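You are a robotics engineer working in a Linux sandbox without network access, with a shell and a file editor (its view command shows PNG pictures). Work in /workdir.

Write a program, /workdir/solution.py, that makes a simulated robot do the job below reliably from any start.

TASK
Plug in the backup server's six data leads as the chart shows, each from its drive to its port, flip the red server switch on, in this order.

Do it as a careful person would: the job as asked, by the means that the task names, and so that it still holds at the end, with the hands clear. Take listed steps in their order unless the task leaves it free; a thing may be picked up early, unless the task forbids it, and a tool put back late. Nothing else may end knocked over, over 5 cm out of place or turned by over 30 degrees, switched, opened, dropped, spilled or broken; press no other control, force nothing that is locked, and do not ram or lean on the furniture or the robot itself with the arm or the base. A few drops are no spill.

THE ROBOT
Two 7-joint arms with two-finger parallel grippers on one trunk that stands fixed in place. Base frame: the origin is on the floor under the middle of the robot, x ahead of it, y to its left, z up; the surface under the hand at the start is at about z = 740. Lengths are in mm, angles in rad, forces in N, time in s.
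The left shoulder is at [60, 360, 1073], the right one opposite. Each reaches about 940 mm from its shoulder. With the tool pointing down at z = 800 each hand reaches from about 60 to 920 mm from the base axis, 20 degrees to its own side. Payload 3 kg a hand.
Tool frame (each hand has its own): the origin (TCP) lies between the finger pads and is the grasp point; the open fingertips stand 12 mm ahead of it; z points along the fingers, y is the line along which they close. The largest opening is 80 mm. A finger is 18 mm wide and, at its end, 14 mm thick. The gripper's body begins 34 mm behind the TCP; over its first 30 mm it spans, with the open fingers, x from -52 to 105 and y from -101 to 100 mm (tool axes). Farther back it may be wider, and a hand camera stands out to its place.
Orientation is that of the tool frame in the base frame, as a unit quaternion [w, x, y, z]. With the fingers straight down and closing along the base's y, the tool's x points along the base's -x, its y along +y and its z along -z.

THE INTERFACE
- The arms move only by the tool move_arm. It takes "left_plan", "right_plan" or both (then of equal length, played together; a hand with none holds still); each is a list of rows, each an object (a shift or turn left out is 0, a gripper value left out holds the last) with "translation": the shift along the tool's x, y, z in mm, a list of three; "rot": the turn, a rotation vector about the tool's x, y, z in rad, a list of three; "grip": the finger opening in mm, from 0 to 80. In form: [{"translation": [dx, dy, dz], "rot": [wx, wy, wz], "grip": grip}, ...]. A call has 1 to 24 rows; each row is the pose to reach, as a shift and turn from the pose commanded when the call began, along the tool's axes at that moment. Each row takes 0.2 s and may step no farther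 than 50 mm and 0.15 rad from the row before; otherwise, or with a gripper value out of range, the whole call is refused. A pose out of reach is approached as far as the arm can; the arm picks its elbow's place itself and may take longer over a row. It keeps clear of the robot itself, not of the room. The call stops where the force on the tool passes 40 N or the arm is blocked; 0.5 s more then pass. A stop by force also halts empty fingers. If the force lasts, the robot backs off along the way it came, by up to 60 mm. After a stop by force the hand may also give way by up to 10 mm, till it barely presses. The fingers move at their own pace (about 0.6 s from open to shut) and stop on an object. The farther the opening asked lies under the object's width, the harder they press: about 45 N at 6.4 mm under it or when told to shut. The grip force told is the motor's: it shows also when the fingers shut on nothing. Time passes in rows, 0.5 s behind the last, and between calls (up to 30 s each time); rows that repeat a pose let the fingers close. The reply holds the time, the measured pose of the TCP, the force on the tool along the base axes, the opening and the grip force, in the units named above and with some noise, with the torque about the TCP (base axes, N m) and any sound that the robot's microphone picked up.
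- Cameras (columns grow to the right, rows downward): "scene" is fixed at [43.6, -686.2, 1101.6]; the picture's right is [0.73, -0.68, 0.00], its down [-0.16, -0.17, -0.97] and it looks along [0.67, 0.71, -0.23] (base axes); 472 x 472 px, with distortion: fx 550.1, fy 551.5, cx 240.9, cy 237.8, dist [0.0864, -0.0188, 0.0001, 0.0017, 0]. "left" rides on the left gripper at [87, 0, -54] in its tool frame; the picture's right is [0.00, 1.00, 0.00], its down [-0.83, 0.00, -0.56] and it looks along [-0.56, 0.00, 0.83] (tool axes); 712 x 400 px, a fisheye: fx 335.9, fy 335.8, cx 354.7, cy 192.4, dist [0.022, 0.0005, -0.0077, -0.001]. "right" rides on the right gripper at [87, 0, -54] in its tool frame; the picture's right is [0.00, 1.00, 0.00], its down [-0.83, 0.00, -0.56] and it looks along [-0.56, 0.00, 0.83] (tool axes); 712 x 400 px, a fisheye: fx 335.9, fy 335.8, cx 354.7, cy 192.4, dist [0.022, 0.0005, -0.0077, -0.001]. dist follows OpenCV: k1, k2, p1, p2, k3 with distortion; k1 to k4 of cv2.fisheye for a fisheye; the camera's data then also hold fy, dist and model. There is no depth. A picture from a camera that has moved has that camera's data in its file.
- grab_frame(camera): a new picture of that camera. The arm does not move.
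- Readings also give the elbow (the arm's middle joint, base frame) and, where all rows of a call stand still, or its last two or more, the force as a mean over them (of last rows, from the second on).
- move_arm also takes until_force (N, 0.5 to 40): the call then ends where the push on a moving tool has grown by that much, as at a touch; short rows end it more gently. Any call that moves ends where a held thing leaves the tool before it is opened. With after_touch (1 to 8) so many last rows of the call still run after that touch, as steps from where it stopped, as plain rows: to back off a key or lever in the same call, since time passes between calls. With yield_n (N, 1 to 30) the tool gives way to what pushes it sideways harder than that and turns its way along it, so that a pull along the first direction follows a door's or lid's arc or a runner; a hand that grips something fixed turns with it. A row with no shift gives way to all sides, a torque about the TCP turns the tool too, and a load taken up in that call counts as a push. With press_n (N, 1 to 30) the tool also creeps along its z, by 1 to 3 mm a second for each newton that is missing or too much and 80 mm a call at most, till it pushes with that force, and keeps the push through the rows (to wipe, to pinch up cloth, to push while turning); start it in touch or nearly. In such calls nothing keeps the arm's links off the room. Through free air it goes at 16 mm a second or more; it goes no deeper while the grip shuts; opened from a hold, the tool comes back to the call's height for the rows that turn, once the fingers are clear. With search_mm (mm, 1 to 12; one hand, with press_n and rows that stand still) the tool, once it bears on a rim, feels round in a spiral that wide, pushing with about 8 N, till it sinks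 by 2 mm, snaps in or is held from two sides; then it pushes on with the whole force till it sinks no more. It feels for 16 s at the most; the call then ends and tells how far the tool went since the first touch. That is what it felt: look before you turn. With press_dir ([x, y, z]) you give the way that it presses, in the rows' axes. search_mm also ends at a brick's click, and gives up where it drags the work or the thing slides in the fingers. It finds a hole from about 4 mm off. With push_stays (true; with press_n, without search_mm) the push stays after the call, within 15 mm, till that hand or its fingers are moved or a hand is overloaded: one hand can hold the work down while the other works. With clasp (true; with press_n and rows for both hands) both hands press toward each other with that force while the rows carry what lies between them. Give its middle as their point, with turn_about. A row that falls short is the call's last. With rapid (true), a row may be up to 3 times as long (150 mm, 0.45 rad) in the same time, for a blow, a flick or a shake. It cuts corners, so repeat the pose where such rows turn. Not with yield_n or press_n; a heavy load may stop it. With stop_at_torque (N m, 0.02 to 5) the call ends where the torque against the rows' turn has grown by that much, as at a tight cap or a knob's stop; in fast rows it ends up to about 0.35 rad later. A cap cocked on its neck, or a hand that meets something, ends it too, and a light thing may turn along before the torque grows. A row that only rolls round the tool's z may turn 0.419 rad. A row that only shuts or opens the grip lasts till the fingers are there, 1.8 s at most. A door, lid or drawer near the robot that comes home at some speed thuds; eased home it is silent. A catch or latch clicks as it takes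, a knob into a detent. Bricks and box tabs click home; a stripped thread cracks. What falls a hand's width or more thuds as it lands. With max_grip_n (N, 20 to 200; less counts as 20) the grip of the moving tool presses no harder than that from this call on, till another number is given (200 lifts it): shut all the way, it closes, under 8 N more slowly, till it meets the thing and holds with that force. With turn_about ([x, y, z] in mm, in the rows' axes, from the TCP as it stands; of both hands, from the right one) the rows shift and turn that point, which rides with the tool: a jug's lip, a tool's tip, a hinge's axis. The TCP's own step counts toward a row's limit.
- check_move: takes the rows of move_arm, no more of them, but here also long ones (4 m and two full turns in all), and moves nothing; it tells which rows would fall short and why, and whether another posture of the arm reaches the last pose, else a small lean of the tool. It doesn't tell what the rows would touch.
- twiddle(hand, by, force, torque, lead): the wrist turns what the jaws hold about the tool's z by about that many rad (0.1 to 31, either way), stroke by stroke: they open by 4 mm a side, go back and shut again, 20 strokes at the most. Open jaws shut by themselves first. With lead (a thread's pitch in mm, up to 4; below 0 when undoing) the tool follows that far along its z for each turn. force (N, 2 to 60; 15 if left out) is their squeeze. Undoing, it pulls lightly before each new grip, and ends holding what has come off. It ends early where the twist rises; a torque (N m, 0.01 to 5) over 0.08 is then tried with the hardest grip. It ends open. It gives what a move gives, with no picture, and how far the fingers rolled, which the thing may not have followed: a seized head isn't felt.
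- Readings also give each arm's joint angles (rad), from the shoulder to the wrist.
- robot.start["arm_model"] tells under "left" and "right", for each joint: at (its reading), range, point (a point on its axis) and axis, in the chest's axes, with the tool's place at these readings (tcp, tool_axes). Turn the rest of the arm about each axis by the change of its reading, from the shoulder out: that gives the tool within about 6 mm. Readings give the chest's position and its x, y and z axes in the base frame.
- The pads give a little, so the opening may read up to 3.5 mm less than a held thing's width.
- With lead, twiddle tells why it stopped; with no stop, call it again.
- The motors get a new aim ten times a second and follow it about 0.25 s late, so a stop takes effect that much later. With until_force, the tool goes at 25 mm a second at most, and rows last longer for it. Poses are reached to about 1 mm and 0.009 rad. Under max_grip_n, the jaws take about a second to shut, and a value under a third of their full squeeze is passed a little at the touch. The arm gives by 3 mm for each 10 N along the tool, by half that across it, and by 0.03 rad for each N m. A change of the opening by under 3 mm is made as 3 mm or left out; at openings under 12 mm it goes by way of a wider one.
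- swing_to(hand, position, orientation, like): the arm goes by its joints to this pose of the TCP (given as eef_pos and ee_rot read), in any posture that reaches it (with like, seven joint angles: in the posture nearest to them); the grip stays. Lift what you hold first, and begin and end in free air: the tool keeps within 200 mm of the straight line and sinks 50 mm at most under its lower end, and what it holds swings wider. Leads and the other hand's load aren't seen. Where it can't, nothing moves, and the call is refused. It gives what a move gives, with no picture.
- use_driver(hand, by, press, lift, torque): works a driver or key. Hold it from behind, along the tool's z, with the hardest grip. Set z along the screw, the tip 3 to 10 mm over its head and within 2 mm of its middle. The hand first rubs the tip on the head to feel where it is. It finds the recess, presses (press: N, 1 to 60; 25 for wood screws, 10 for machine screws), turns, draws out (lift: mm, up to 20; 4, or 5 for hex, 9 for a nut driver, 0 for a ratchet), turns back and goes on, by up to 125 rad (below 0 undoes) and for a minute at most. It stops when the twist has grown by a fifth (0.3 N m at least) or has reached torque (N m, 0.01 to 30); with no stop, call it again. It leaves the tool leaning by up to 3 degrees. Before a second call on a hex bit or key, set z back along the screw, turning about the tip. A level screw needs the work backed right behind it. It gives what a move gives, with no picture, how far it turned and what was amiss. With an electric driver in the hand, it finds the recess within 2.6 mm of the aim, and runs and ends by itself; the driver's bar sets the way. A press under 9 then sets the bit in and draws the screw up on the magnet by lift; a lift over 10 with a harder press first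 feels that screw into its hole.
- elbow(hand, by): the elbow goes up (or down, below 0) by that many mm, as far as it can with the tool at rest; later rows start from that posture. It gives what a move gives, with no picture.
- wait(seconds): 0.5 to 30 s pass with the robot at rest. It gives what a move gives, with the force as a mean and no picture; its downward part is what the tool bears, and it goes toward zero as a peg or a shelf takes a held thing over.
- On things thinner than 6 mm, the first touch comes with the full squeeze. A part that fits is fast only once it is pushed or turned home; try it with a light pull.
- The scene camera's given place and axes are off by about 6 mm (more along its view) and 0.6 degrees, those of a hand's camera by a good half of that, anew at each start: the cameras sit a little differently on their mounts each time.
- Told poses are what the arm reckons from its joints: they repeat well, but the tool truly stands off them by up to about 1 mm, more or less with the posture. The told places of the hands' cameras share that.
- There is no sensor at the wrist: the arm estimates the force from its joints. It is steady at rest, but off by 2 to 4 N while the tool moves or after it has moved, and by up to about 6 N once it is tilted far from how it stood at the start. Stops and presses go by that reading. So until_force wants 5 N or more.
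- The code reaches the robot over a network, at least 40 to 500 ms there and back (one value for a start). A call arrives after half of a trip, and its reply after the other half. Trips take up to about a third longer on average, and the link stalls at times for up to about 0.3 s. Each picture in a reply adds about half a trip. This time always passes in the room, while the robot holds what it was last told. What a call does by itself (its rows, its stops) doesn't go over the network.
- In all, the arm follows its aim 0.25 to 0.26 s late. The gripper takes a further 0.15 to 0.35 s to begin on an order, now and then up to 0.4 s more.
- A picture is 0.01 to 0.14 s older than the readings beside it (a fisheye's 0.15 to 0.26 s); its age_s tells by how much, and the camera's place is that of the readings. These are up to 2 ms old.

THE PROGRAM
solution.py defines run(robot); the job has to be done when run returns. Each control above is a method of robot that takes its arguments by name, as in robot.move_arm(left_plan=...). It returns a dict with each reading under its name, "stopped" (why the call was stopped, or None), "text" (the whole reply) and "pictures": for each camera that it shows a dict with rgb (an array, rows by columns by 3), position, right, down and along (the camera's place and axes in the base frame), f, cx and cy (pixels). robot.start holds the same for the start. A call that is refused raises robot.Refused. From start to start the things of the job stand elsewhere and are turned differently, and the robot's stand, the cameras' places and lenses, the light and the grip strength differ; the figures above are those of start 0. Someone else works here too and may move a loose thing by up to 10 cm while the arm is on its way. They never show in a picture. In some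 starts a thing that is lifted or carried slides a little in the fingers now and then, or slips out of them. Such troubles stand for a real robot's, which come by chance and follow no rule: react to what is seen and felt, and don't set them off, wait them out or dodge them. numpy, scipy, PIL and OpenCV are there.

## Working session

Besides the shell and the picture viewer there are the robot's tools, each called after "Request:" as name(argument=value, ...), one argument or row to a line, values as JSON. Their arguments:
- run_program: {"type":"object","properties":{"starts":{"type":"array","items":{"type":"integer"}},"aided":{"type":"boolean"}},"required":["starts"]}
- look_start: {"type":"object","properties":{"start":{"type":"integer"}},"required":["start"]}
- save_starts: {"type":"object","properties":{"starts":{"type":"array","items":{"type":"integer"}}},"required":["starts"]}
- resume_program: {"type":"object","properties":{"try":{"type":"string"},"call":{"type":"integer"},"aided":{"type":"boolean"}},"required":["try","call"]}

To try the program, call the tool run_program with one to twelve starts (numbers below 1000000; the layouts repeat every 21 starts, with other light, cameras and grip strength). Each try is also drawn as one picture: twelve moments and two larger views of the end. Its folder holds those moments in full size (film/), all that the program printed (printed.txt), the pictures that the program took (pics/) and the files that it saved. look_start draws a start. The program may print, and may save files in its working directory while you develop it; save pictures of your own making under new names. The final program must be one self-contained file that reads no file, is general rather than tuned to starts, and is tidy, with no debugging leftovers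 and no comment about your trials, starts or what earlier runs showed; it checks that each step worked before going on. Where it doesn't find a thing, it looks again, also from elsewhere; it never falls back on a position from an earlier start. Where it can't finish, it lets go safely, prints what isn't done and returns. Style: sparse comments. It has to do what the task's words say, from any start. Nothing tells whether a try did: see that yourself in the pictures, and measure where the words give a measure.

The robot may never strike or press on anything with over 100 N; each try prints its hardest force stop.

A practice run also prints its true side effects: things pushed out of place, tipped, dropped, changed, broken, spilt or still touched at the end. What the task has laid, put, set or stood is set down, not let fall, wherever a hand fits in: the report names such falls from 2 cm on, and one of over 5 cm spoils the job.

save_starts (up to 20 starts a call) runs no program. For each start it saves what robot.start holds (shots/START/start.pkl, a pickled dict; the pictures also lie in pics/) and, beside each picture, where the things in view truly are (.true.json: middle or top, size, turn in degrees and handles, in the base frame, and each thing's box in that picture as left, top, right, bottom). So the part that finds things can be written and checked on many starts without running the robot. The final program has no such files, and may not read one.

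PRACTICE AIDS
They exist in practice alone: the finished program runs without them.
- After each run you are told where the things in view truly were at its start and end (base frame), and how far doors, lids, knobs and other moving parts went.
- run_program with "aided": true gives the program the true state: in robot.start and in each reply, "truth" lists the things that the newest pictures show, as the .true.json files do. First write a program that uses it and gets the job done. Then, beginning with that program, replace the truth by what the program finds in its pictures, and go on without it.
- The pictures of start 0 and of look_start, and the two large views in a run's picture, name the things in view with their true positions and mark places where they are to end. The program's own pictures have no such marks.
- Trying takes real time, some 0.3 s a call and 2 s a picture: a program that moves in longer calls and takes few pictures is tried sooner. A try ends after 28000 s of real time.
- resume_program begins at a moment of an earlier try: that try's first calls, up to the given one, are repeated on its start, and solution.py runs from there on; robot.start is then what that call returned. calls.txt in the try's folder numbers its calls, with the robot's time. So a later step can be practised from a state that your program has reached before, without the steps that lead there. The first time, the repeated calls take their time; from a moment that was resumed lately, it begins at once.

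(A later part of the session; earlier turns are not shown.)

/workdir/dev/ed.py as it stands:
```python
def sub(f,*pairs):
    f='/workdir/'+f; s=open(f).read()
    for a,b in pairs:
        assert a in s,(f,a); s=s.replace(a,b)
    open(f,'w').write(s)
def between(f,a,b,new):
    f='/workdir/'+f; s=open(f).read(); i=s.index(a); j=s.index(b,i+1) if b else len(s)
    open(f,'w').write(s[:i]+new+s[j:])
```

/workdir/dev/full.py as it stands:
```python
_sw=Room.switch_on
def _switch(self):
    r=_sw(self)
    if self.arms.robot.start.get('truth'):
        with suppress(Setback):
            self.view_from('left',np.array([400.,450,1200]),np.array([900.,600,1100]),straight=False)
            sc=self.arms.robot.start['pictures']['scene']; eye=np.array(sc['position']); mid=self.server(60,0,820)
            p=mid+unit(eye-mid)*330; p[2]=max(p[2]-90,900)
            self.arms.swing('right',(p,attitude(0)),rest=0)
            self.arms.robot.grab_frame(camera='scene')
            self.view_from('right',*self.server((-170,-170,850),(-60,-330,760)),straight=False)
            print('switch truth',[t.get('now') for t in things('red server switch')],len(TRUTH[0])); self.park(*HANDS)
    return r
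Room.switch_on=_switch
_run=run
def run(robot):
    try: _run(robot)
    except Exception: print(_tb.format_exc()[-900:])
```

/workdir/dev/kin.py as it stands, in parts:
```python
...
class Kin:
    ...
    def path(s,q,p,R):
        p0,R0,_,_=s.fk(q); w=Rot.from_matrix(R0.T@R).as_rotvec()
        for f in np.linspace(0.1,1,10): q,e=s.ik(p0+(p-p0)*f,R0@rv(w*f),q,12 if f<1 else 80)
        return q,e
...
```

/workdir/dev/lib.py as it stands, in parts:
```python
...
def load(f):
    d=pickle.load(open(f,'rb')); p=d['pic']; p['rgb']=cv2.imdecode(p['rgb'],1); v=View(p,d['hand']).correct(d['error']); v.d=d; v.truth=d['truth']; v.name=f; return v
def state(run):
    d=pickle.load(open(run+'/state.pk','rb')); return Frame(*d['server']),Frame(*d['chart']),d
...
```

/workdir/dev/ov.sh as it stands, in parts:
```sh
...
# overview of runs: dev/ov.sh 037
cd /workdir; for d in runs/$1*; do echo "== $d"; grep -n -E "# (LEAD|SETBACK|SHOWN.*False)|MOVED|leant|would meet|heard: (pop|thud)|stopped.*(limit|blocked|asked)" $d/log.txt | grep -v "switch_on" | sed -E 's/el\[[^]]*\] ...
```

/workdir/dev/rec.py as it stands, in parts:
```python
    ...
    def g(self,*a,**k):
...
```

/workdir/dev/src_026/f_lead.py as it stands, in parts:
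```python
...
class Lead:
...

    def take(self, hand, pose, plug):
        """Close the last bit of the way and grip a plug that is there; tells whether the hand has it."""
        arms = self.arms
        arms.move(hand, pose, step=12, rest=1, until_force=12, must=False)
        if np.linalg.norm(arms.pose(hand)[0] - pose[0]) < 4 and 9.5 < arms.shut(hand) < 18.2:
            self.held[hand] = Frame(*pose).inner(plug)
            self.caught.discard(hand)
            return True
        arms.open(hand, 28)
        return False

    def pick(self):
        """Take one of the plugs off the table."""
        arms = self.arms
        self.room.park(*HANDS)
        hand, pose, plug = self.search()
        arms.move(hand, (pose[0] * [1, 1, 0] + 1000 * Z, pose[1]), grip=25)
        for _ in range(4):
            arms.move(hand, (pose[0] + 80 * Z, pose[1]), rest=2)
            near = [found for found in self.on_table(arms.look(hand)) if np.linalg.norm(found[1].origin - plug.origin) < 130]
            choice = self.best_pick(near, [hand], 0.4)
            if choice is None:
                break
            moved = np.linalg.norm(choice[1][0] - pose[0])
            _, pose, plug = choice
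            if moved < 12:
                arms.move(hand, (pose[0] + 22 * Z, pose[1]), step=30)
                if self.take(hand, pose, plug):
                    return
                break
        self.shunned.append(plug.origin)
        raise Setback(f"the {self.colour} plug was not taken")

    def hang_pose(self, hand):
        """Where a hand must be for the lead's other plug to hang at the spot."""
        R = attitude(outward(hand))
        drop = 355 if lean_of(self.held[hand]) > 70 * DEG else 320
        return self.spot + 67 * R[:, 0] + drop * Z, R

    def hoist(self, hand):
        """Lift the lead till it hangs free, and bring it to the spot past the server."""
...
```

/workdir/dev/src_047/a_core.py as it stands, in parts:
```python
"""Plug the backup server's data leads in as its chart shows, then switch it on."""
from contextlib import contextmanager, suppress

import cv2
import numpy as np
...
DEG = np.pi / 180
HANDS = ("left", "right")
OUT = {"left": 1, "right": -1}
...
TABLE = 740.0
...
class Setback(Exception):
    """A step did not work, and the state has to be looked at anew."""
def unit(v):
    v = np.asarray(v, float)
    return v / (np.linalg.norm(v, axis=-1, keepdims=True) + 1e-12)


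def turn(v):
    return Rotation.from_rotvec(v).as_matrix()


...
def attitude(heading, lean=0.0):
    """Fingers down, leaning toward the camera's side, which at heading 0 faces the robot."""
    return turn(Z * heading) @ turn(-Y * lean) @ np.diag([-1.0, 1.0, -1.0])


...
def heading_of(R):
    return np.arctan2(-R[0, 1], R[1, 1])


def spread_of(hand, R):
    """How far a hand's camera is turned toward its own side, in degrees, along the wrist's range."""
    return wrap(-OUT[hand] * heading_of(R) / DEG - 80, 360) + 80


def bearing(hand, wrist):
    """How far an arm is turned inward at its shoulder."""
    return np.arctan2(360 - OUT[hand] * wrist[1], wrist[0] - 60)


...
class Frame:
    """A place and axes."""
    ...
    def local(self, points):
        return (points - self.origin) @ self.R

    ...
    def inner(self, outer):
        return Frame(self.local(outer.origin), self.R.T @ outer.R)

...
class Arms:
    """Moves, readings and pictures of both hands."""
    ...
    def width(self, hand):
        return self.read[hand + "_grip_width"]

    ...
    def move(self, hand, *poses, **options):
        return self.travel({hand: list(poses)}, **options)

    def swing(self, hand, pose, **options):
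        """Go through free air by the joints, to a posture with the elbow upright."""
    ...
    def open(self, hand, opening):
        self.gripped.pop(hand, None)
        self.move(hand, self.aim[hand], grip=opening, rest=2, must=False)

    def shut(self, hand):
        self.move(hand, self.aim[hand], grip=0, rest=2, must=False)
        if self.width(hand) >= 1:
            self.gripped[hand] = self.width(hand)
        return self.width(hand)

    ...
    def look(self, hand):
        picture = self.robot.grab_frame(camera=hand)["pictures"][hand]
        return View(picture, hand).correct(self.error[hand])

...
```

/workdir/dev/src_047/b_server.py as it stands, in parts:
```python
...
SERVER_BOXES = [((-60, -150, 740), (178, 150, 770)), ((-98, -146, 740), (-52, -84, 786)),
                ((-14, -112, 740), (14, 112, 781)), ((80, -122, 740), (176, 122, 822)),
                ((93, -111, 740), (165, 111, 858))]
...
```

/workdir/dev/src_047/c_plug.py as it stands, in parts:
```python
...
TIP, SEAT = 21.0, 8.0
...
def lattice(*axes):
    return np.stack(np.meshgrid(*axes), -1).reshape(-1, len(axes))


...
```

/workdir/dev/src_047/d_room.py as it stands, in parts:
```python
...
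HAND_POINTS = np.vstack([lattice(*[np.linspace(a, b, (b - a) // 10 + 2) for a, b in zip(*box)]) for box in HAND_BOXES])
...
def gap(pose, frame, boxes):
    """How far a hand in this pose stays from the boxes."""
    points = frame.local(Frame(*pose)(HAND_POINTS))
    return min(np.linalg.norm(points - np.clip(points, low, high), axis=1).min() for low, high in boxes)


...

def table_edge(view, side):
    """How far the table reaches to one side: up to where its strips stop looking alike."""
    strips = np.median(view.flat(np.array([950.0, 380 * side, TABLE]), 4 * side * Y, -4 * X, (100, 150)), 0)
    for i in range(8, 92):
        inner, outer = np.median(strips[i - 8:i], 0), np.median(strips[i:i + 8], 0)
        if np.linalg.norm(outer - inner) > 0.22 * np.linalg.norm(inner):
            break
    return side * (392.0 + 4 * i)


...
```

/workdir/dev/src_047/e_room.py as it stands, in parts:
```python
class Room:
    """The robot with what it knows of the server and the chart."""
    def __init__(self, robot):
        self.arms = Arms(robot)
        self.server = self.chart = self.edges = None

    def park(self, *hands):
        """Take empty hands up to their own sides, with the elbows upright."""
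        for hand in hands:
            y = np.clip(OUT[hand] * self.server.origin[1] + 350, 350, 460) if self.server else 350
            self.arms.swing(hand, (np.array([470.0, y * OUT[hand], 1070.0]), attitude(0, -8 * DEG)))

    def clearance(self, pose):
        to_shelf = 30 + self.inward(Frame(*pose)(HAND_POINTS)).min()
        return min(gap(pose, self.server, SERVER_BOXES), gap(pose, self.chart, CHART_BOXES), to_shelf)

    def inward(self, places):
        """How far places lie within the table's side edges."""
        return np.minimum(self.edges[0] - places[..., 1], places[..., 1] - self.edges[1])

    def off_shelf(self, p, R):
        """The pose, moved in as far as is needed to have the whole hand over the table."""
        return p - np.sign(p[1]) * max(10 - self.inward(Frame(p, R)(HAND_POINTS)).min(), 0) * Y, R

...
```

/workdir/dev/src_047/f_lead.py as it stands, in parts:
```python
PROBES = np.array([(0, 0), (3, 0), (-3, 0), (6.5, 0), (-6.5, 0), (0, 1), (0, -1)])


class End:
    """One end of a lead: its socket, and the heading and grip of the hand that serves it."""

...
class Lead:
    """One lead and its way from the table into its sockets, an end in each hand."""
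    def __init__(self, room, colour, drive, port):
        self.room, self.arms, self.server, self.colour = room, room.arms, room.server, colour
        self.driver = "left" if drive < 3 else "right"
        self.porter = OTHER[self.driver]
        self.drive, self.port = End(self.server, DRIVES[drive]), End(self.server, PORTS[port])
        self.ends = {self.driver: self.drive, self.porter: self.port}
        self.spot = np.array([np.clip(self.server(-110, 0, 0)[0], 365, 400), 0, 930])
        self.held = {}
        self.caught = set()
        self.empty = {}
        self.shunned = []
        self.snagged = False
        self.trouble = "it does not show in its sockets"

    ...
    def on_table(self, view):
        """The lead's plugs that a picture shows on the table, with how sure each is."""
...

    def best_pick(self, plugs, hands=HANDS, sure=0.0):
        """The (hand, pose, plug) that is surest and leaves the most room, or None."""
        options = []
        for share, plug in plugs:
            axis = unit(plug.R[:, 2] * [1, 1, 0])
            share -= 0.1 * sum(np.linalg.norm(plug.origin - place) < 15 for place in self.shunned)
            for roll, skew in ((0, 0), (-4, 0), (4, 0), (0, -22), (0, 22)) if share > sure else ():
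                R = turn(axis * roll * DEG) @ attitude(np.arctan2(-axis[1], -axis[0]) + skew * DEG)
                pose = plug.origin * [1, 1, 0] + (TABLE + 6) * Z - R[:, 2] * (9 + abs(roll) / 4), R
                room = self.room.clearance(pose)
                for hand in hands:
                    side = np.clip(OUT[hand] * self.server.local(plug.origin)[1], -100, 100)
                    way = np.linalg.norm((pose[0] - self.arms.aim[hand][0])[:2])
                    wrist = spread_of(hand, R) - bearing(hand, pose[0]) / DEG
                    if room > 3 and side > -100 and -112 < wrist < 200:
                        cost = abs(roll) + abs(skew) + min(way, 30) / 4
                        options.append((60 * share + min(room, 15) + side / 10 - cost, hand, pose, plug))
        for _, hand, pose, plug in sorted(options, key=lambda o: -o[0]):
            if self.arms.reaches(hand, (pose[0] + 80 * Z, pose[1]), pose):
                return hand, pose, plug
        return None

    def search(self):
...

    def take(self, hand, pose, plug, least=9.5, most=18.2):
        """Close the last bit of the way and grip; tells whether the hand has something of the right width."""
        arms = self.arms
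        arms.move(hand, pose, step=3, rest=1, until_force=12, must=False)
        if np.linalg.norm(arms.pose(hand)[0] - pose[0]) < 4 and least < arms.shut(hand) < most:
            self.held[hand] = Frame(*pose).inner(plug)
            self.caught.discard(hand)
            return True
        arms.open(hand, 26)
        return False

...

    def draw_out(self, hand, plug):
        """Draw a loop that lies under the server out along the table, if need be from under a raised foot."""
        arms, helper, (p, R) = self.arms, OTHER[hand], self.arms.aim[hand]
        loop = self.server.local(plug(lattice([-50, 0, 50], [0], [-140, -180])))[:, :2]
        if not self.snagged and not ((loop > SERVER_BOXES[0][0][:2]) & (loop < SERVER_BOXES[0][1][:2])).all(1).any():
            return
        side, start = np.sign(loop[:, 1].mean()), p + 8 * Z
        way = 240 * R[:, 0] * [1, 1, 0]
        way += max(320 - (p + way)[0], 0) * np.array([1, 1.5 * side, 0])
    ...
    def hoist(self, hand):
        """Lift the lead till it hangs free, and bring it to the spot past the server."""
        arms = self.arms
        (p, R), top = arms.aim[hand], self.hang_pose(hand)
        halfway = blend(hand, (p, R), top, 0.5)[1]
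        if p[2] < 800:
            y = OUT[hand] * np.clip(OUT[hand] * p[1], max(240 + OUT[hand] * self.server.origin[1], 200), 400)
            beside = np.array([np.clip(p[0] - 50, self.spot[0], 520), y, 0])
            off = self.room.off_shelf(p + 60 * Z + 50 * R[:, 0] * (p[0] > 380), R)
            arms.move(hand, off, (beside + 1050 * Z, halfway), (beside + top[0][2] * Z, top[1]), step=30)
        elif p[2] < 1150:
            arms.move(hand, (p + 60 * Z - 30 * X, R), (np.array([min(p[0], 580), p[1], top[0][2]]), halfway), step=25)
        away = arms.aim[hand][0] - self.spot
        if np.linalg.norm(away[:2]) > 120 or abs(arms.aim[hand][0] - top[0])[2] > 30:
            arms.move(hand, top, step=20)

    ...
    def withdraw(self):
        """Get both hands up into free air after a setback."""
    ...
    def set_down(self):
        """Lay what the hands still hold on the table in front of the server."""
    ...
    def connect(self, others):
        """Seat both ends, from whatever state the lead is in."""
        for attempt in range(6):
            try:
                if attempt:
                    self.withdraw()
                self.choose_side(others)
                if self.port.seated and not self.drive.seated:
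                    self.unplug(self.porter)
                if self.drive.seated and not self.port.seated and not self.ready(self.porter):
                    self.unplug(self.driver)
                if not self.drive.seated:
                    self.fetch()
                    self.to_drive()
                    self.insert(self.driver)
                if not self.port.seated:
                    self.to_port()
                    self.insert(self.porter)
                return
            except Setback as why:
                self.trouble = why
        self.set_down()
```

View /workdir/v/a.png

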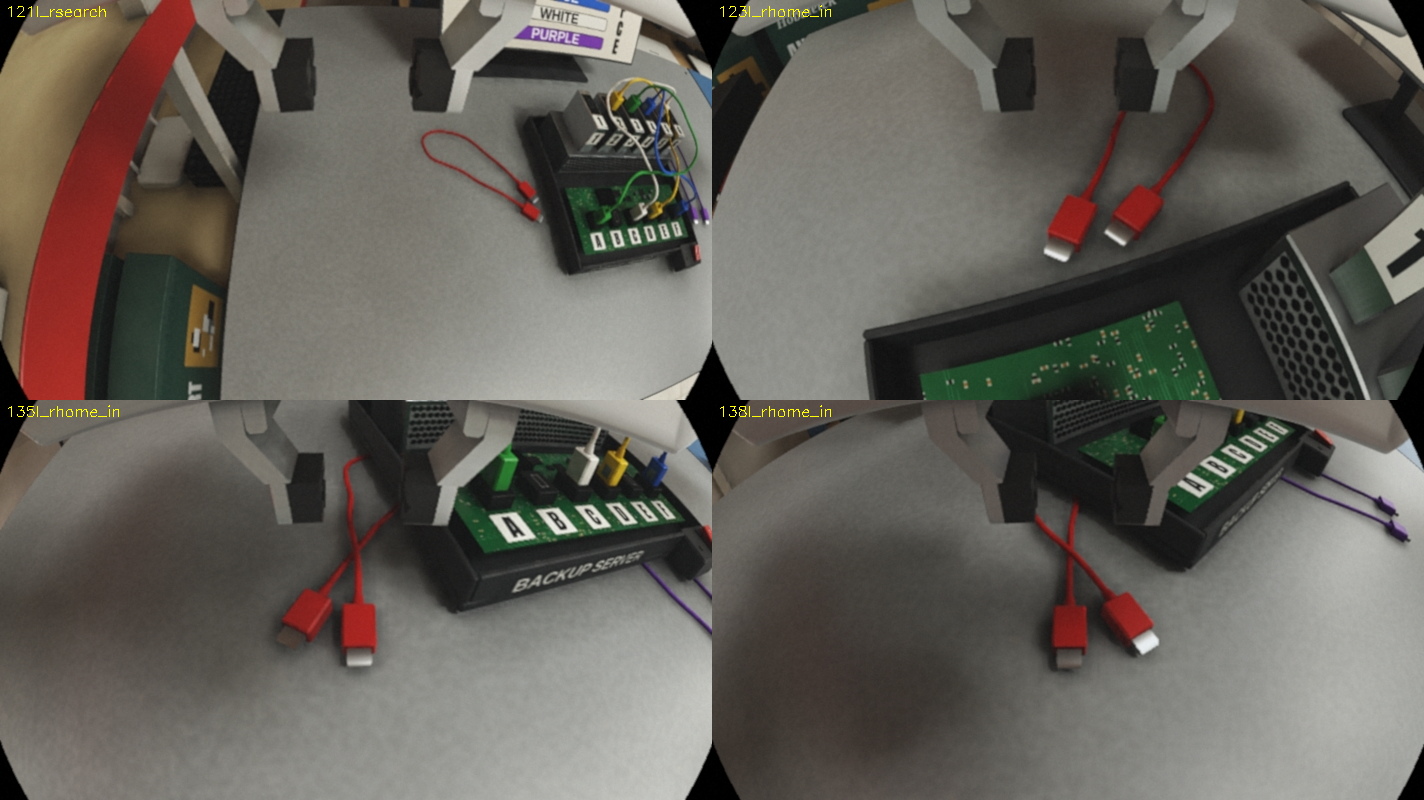

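```bash
cd /workdir; f() { sed -n "$2" runs/$1/log.txt | sed -E 's/el\[[^]]*\] q\[[^]]*\]//; s/stops so far[^|]*//; s/; the commanded pose.*//; s/\(the readings[^)]*\)//' | cut -c1-220; }; f 048_start45 '104,133p'; echo; f 048_start61 '102,123p'; echo; f 048_start48 '170,190p'
```

```text
 149.5 binsert move r p[ 754 -113  889] hd88 ln50 w16.2 F[3 0 0]  
 151.7 bpress move r p[ 755 -112  877] hd88 ln50 w16.2 F[-2  2 23]  heard: snap
 152.7 bpress move r p[ 755 -112  877] hd88 ln50 w16.2 F[4 3 8]  
   # PRESS right {'press_n': 25} True depth 9.6
 154.7 bleave move r p[ 755 -112  877] hd88 ln50 w30.2 F[ 2  2 -1]  
 163.4 brise move r p[ 754 -124 1065] hd88 ln50 w30.2 F[ 0  2 -4]  
 166.1 brise swin r p[ 470 -432 1070] hd-0 ln8 w30.2 F[-1 -1 -1]  
 169.1 bto_port move l p[ 537 -179 1019] hd-3 ln10 w10.8 F[0 0 1]  
   # FOLLOW 40 n 249 d [-0.9  0.2  0.5] [-0.9  0.3  0.5] yaw -0.06 
 171.2 bto_port move l p[ 538 -179  879] hd-2 ln48 w10.8 F[ 2 -2  0]  
 173.4 bto_port move l p[ 607 -182  829] hd-2 ln48 w10.8 F[ 1  0 -2]  
   # HELD 41 left off [-2.2  0.3  7.7] lean 48 w 10.8 False d[0.6 0.6 7.2] yaw1 tilt0/8
 175.2 binsert move l p[ 578 -181  855] hd-2 ln48 w10.8 F[ 2  0 -1]  
   # HELD 42 left off [-2.7  0.4  6.5] lean 48 w 10.8 True d[0.9 0.5 8. ] yaw1 tilt1/8
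 176.5 binsert move l p[ 605 -182  834] hd-2 ln48 w10.8 F[ 1 -1 -1]  
   # PORT [-0.3  0.5]
 178.1 binsert move l p[ 606 -182  822] hd-2 ln49 w10.8 F[ 0  1 11]  
 180.3 bpress move l p[ 609 -182  822] hd-2 ln49 w10.8 F[ 3  2 25]  
 181.2 bpress move l p[ 609 -182  822] hd-2 ln49 w10.8 F[ 2  2 19]  
   # PRESS left {'press_n': 25} False depth -6.7
 194.6 bpress move l p[ 611 -179  818] hd-3 ln49 w10.8 F[ 0 -1  0]  the left tool went since the first touch: [1.9, 3.6, -4.0] | stopped in row 8 (left hand): it sank and bears again, or is held from two sides
 195.6 bpress move l p[ 611 -179  818] hd-3 ln49 w10.8 F[-2  3  9]  
   # PRESS left {'press_n': 28, 'search_mm': 2.5} False depth -2.9
 197.2 binsert move l p[ 606 -182  830] hd-2 ln48 w10.8 F[ 2  0 -1]  
   # HELD 43 left off [-2.2  0.2 12.4] lean 49 w 10.8 False d[ 1.5 -0.   1.4] yaw-0 tilt1/13
 198.9 binsert move l p[ 576 -180  856] hd-2 ln48 w10.8 F[ 1 -1 -1]  
   # HELD 44 left off [-2.8  0.2 11.4] lean 48 w 10.8 False d[1.4 0.3 2.6] yaw-0 tilt0/13
 200.2 binsert move l p[ 605 -182  834] hd-2 ln48 w10.8 F[0 0 0]  
   # SETBACK insert the blue plug did not go in
 201.8 bwithdraw move l p[ 606 -182  924] hd-2 ln48 w10.8 F[ 2 -1 -1]  

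 186.4 bto_drive move l p[ 717  105 1040] hd-90 ln0 w11.0 F[1 0 0]  
 186.4 bto_drive move r p[ 765 -106 1016] hd90 ln20 w16.0 F[-1 -1  0]  
   # FOLLOW 39 n 383 d [ 1.3 -0.   0.1] [1.3 0.1 0.1] yaw -0.07 
 191.0 bto_drive move r p[ 765 -106  906] hd85 ln50 w16.0 F[-2  1  3]  
   # HELD 40 right off [-0.2  1.4 -0.6] lean 50 w 16.0 True d[ 1.1 -0.7 -1. ] yaw-0 tilt0/1
 194.2 binsert move r p[ 765 -107  888] hd85 ln50 w16.0 F[-1  1  2]  
 196.6 bpress move r p[ 765 -107  877] hd85 ln50 w16.0 F[-7 -1 26]  heard: snap
 197.9 bpress move r p[ 765 -107  877] hd85 ln50 w16.0 F[3 1 9]  
   # PRESS right {'press_n': 25} True depth 9.1
 200.1 bleave move r p[ 765 -107  877] hd85 ln50 w30.0 F[0 0 4]  
 209.1 brise move r p[ 763 -120 1067] hd85 ln50 w30.0 F[-2  0  0]  
 212.0 brise swin r p[ 470 -418 1070] hd0 ln8 w30.0 F[-1 -1  2]  
 215.3 bto_port move l p[ 541 -161 1020] hd-6 ln10 w11.0 F[1 0 0]  
   # FOLLOW 41 n 330 d [-0.6  0.3  0.4] [-0.6  0.4  0.4] yaw -0.03 
 218.0 bto_port move l p[ 541 -161  882] hd-5 ln47 w11.0 F[-2  0  0]  
 220.4 bto_port move l p[ 611 -167  830] hd-5 ln47 w11.0 F[-2  0 -1]  
   # HELD 42 left off [-3.   0.2  8.6] lean 47 w 11.0 False d[ 4.2 -0.9 -1.3] yaw-0 tilt0/2
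 222.8 binsert move l p[ 582 -164  857] hd-5 ln47 w11.0 F[-2 -1 -1]  
   # HELD 43 left off [-3.1  0.1  8.1] lean 47 w 11.0 False d[ 4.8 -1.  -1. ] yaw-0 tilt0/2
 224.9 binsert move l p[ 613 -167  836] hd-5 ln47 w11.0 F[-2  0  0]  
   # SETBACK insert the blue plug did not go in
 226.7 bwithdraw move l p[ 613 -167  929] hd-5 ln47 w11.0 F[-2  0 -1]  

   # TWIST 0
 300.4 wcatch swin r p[418 -46 937] hd115 ln52 w50.2 F[ 2 -2  2]  
 301.3 wcatch move r p[418 -47 937] hd115 ln52 w50.2 F[ 2 -2  2]  
   # NEAR 53 [0.9, 0.92, 0.91, 0.9] d[ 1.  -0.6 -1.8] yaw3 tilt13/12
 303.8 wcatch move r p[398  -6 937] hd117 ln52 w50.2 F[ 2 -1  2]  
   # AROUND 54 moved [ 2.1 -0.2  0.4] d[ 2.2 -2.3 -2.2] yaw3 tilt12/12
 306.1 wcatch move r p[398  -6 937] hd117 ln52 w16.3 F[ 2 -1  2]  
   # HELD 55 right off [ 0.5 -1.5 -1.3] lean 50 w 16.3 True d[ 2.5 -3.3 -2.3] yaw1 tilt13/13
 307.9 wlet_hang move r p[399 -92 982] hd117 ln52 w16.3 F[4 0 2]  
 310.8 wlet_hang move l p[ 400  110 1090] hd-90 ln25 w16.0 F[0 0 2]  
 310.8 wlet_hang move r p[ 400 -110 1090] hd90 ln25 w16.3 F[1 0 2]  
 312.2 wlet_hang elbo l p[ 400  110 1090] hd-90 ln25 w16.0 F[0 0 0]  left hand out of reach, approached as far as the arm can: row 1
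 314.6 wlet_hang move l p[400   0 955] hd-105 ln70 w16.0 F[-1  0  1]  
 314.6 wlet_hang move r p[ 401  -68 1250] hd90 ln0 w16.3 F[0 0 1]  
 316.3 wlet_hang move l p[400   0 955] hd-105 ln70 w50.2 F[-1  0  1]  
 318.0 wlet_hang move l p[430 130 960] hd-110 ln48 w50.2 F[ 0 -2  2]  
 319.9 wcatch swin l p[ 430  200 1010] hd-120 ln35 w50.2 F[-1 -2  0]  
 320.8 wcatch move l p[ 430  200 1010] hd-120 ln35 w50.2 F[ 0 -2  1]  
 322.5 whanging move r p[ 399 -143 1241] hd90 ln1 w0.0 F[ 1 -3  1]  heard: thud, thud | | stopped in row 5 (right hand): the force on the tool passed its limit at 46 N 
   # SETBACK hanging the plug slipped out of the right hand
 323.8 wwithdraw move l p[ 428  190 1018] hd-122 ln35 w50.2 F[0 0 1]  
```

```bash
cd /workdir; grep -h -E "pick move" runs/0{3,4}*/log.txt | grep -oE " w[1-7]\.[0-9] " | sort | uniq -c | tr '\n' ' '; cat > /tmp/e.py <<'E'
exec(open('dev/ed.py').read())
sub('src/a_core.py',('from contextlib import contextmanager, suppress\n','from contextlib import contextmanager, suppress\nfrom itertools import product\n'))
sub('src/d_room.py',('''def table_edge(''','''def opening_for(pose, plug):
    """How wide the fingers open to take a lying plug, by its cord or by its body."""
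    return 15 if plug.local(pose[0])[2] < -20 else 25 + 14 * abs(pose[1][:, 1] @ plug.R[:, 2])


def lands_on(pose, opening, plug):
    """Whether a fingertip would come down on a lying plug."""
    tips = lattice([-9, 0, 9], np.outer([-1, 1], opening / 2 + np.array([0, 7, 14])).ravel(), [9])
    across, _, along = plug.local(Frame(*pose)(tips)).T
    return ((abs(across) < 9.5) & (along > -13) & (along < TIP)).any()


def table_edge('''))
sub('src/e_room.py',('''        self.server = self.chart = self.edges = None
''','''        self.server = self.chart = self.edges = None
        self.ends = []
'''),('''        to_shelf = 30 + self.inward(Frame(*pose)(HAND_POINTS)).min()
        return min(gap(pose, self.server, SERVER_BOXES), gap''','''        plugs = [(end.socket - [9, 7, 0], end.socket + [9, 7, 40]) for end in self.ends if end.seated]
        to_shelf = 30 + self.inward(Frame(*pose)(HAND_POINTS)).min()
        return min(gap(pose, self.server, SERVER_BOXES + plugs), gap'''))
sub('src/f_lead.py',('''(0, 1), (0, -1)])
''','''(0, 1), (0, -1)])
# Ways to take a lying plug: places along it with their costs, and the hand's roll and skew.
PICK_PLACES = ((0, 0), (12, 9), (-12, 9), (-28, 17), (-38, 22))
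PICK_TURNS = ((0, 0), (-4, 0), (4, 0), (0, -22), (0, 22))
'''),('''self.porter: self.port}
''','''self.porter: self.port}
        room.ends += self.ends.values()
'''),('''        self.shunned = []
''','''        self.shunned = []
        self.missed = []
'''),
('''            off = self.room.off_shelf(p + 60 * Z + 50 * R[:, 0] * (p[0] > 380), R)
''','''            free = p[0] > 380 and self.room.clearance((p + 25 * Z + 35 * R[:, 0], R)) > 8
            off = self.room.off_shelf(p + 60 * Z + 50 * R[:, 0] * free, R)
'''))
between('src/f_lead.py','    def best_pick','        for _, hand, pose, plug in sorted','''    def best_pick(self, plugs, hands=HANDS, sure=0.0):
        """The (hand, pose, plug) that is surest and leaves the most room, or None."""
        options = []
        for share, plug in plugs:
            axis = unit(plug.R[:, 2] * [1, 1, 0])
            share -= 0.1 * sum(np.linalg.norm(plug.origin - place) < 15 for place in self.shunned)
            neighbours = [other for seen, other in plugs if seen > 0.65 and 12 < np.linalg.norm(other.origin - plug.origin) < 90]
            for (along, cost), (roll, skew) in product(PICK_PLACES, PICK_TURNS) if share > sure else ():
                R = turn(axis * roll * DEG) @ attitude(np.arctan2(-axis[1], -axis[0]) + skew * DEG)
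                middle = plug.origin * [1, 1, 0] + along * axis + (TABLE + (4.5 if along < -20 else 6)) * Z
                pose = middle - R[:, 2] * (9 + abs(roll) / 4), R
                cost += 30 * any(lands_on(pose, opening_for(pose, plug), other) for other in neighbours)
                cost += 20 * sum(np.linalg.norm(pose[0] - place) < 7 for place in self.missed) + abs(roll) + abs(skew)
                room = self.room.clearance(pose)
                for hand in hands:
                    side = np.clip(OUT[hand] * self.server.local(plug.origin)[1], -100, 100)
                    way = min(np.linalg.norm((pose[0] - self.arms.aim[hand][0])[:2]), 30)
                    wrist = spread_of(hand, R) - bearing(hand, pose[0]) / DEG
                    if room > 3 and side > -100 and -112 < wrist < 200:
                        options.append((60 * share + min(room, 15) + side / 10 - way / 4 - cost, hand, pose, plug))
''')
between('src/f_lead.py','    def take(','    def draw_out','''    def take(self, hand, pose, plug):
        """Close the last bit of the way and grip; tells whether the hand has something of the right width."""
        arms = self.arms
        least, most = (1, 8) if opening_for(pose, plug) < 20 and plug.origin[2] < TABLE + 20 else (9.5, 18.2)
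        arms.move(hand, pose, step=3, rest=1, until_force=12, must=False)
        if np.linalg.norm(arms.pose(hand)[0] - pose[0]) < 4 and least < arms.shut(hand) < most:
            self.held[hand] = Frame(*pose).inner(plug)
            self.caught.discard(hand)
            return True
        arms.open(hand, 26)
        return False

    def home_in(self, hand, pose, plug):
        """Look at a plug from close above, following it if it has moved; gives the pose and the plug anew."""
        arms, seen = self.arms, None
        for height in (80, 80, 120, 80):
            arms.move(hand, (pose[0] + height * Z, pose[1]), rest=2)
            near = [found for found in self.on_table(arms.look(hand)) if np.linalg.norm(found[1].origin - plug.origin) < 130]
            before, choice = pose, self.best_pick(near, [hand], 0.4)
            if choice:
                seen = pose, plug = choice[1:]
                if np.linalg.norm(pose[0] - before[0]) < 15:
                    break
        if seen is None:
            self.shunned += [plug.origin] * 2
            raise Setback(f"the {self.colour} plug was not seen from close by")
        return seen

    def pick(self):
        """Take one of the plugs off the table, trying other grips where the fingers find no room."""
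        arms = self.arms
        self.room.park(*HANDS)
        hand, (p, R), plug = self.search()
        arms.swing(hand, (np.array([p[0], np.clip(p[1], -440, 440), 1040]), R), grip=25)
        for _ in range(3):
            (p, R), plug = self.home_in(hand, (p, R), plug)
            arms.move(hand, (p + 22 * Z, R), step=30, grip=opening_for((p, R), plug), rest=2)
            if self.take(hand, (p, R), plug):
                return self.draw_out(hand, plug)
            self.missed.append(p)
        self.shunned.append(plug.origin)
        raise Setback(f"the {self.colour} plug was not taken")

''')
sub('src/f_lead.py',(' and plug.origin[2] < TABLE + 20 else',' else'))
E
python3 /tmp/e.py; cat > /tmp/pk.py <<'E'
exec(open('/workdir/dev/lib.py').read())
class A: pass
def setup(f,seated):
    run=os.path.dirname(f); v=load(f); s,c,d=state(run)
    room=Room.__new__(Room); room.server,room.chart,room.edges,room.ends=s,c,[560,-700],[]
    a=Arms.__new__(Arms); a.mount=d['mount']; a.aim=v.d['poses']; a.reaches=lambda *x:True; room.arms=a
    leads={r[0]:Lead(room,*r) for r in d['rows']}
    for k in seated: leads[k].drive.seated=leads[k].port.seated=True
    return v,leads[v.d['colour']]
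for f in sys.argv[1:]:
    v,L=setup(f,['blue','white','green','yellow'] if '_r' in f.split('/')[-1] else [])
    pl=L.on_table(v); print(f,[(round(float(s),2),p.origin.round()[:2]) for s,p in pl])
    for i in range(4):
        t=time.time(); c=L.best_pick(pl,[v.hand],0.4)
        if not c: print('  none'); break
        h,(p,R),g=c; print('  ',g.origin.round()[:2],'along',g.local(p)[2].round(),'hd',round(heading_of(R)/DEG),'open',round(opening_for((p,R),g)),'room',round(L.room.clearance((p,R))),round(time.time()-t,2)); L.missed.append(p)
E
python3 /tmp/pk.py runs/048_start58/123l_rhome_in.pk runs/047_start80/135l_rhome_in.pk runs/047_start80/138l_rhome_in.pk $(ls runs/048_start43/*_[rw]home_in.pk); sed -n '/def End/,+3p' src/f_lead.py
```

```text
      2  w1.6        1  w1.9        1  w2.0        2  w2.1        1  w2.2        2  w2.3        1  w3.1        1  w3.7        2  w3.8        2  w4.0  runs/048_start58/123l_rhome_in.pk [(0.96, array([574., 113.])), (0.95, array([608., 111.]))]
   [574. 113.] along -38.0 hd 73 open 15 room 11 0.15
   [608. 111.] along -38.0 hd 57 open 15 room 7 0.16
   [574. 113.] along -28.0 hd 51 open 15 room 5 0.16
   [574. 113.] along -38.0 hd 73 open 15 room 11 0.15
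runs/047_start80/135l_rhome_in.pk [(0.92, array([550., 167.])), (0.83, array([538., 142.]))]
   [550. 167.] along -28.0 hd -36 open 15 room 18 0.15
   [550. 167.] along -38.0 hd -36 open 15 room 18 0.15
   [538. 142.] along -0.0 hd -7 open 25 room 20 0.15
   [550. 167.] along -0.0 hd -36 open 25 room 32 0.14
runs/047_start80/138l_rhome_in.pk [(0.95, array([538., 143.])), (0.83, array([551., 171.]))]
   [551. 171.] along -28.0 hd -38 open 15 room 18 0.15
   [538. 143.] along -38.0 hd -8 open 15 room 13 0.15
   [551. 171.] along -38.0 hd -38 open 15 room 18 0.14
   [538. 143.] along -0.0 hd -8 open 25 room 20 0.15
runs/048_start43/046l_whome_in.pk [(0.85, array([473., 374.])), (0.66, array([467., 327.]))]
   [473. 374.] along 0.0 hd -7 open 25 room 113 0.07
   [473. 374.] along -12.0 hd -7 open 25 room 115 0.07
   [473. 374.] along 12.0 hd -7 open 25 room 112 0.07
   [467. 327.] along 0.0 hd -9 open 25 room 100 0.09
runs/048_start43/140l_rhome_in.pk [(1.0, array([450.,  97.])), (0.99, array([429., 140.]))]
   [450.  97.] along 0.0 hd 27 open 25 room 48 0.15
   [429. 140.] along -0.0 hd 27 open 25 room 64 0.15
   [450.  97.] along -12.0 hd 27 open 25 room 38 0.15
   [450.  97.] along 12.0 hd 27 open 25 room 59 0.15
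```

```bash
cd /workdir; for d in runs/0{37,39,40,43,47,48}*; do grep -h "# SETBACK" $d/log.txt | sed -E 's/ +# SETBACK //; s/(red|yellow|green|blue|white|purple)/C/; s/(left|right)/H/g; s/row [0-9]+//; s/at [0-9]+ N.*//' | cut -c1-90 | sed "s|^|$(basename $d) |"; done > /tmp/sb.txt; cut -d' ' -f2- /tmp/sb.txt | sort | uniq -c | sort -rn; grep -E "not seen|suit" /tmp/sb.txt
```

```text
     18 search no C plug was found within reach
     17 pick the C plug was not taken
     15 let_hang a move ended early: out of reach
     11 to_drive a move ended early: out of reach
     10 insert the C plug did not go in
      9 home_in the C plug was not seen from close by
      8 to_drive the plug slipped out of the H hand
      8 pick a move ended early: stopped in  (H hand): the force on the tool passed its limit 
      7 hoist a move ended early: stopped in  (H hand): the force on the tool passed its limit 
      6 withdraw move_arm was refused: 80.1 is not a number from 0 to 80
      5 let_hang the plug slipped out of the H hand
      2 draw_out the C lead is stuck under the server
      1 to_port the plug slipped out of the H hand
      1 rise a swing ended early: stopped (H hand): the force on the tool passed its limit 
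      1 let_hang a move ended early: stopped in  (H hand): the force on the tool passed its limit 
      1 hoist the plug slipped out of the H hand
      1 hanging the plug slipped out of the H hand
      1 hanging the hanging C plug was not seen
      1 draw_out a move ended early: out of reach
039_start31 hanging the hanging C plug was not seen
043_start57 home_in the C plug was not seen from close by
043_start57 home_in the C plug was not seen from close by
043_start57 home_in the C plug was not seen from close by
043_start57 home_in the C plug was not seen from close by
043_start57 home_in the C plug was not seen from close by
043_start57 home_in the C plug was not seen from close by
043_start57 home_in the C plug was not seen from close by
043_start57 home_in the C plug was not seen from close by
043_start57 home_in the C plug was not seen from close by
```

```bash
cd /workdir; cat > /tmp/e.py <<'E'
exec(open('dev/ed.py').read())
sub('src/f_lead.py',('''        for attempt in range(6):
            try:
                if attempt:
                    self.withdraw()
''','''        troubles = set()
        for attempt in range(6):
            try:
                if attempt:
                    self.withdraw()
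                if attempt == 3 and len(troubles) == 1 and not (self.drive.seated or self.port.seated):
                    self.set_down()
'''),('''                self.trouble = why
        self.set_down()
''','''                self.trouble = str(why)
                troubles.add(self.trouble)
        with suppress(Setback):
            self.set_down()
'''))
E
python3 /tmp/e.py; grep -l MOVED runs/0{37,39,40,43,47,48}*/log.txt; dev/build.sh dev/full.py; rm -rf dev/src_049; cp -r src dev/src_049; df -h /workdir | tail -1
```

```text
runs/043_start25/log.txt
runs/043_start56/log.txt
/dev/vda        252G   18G   64G  22% /
```

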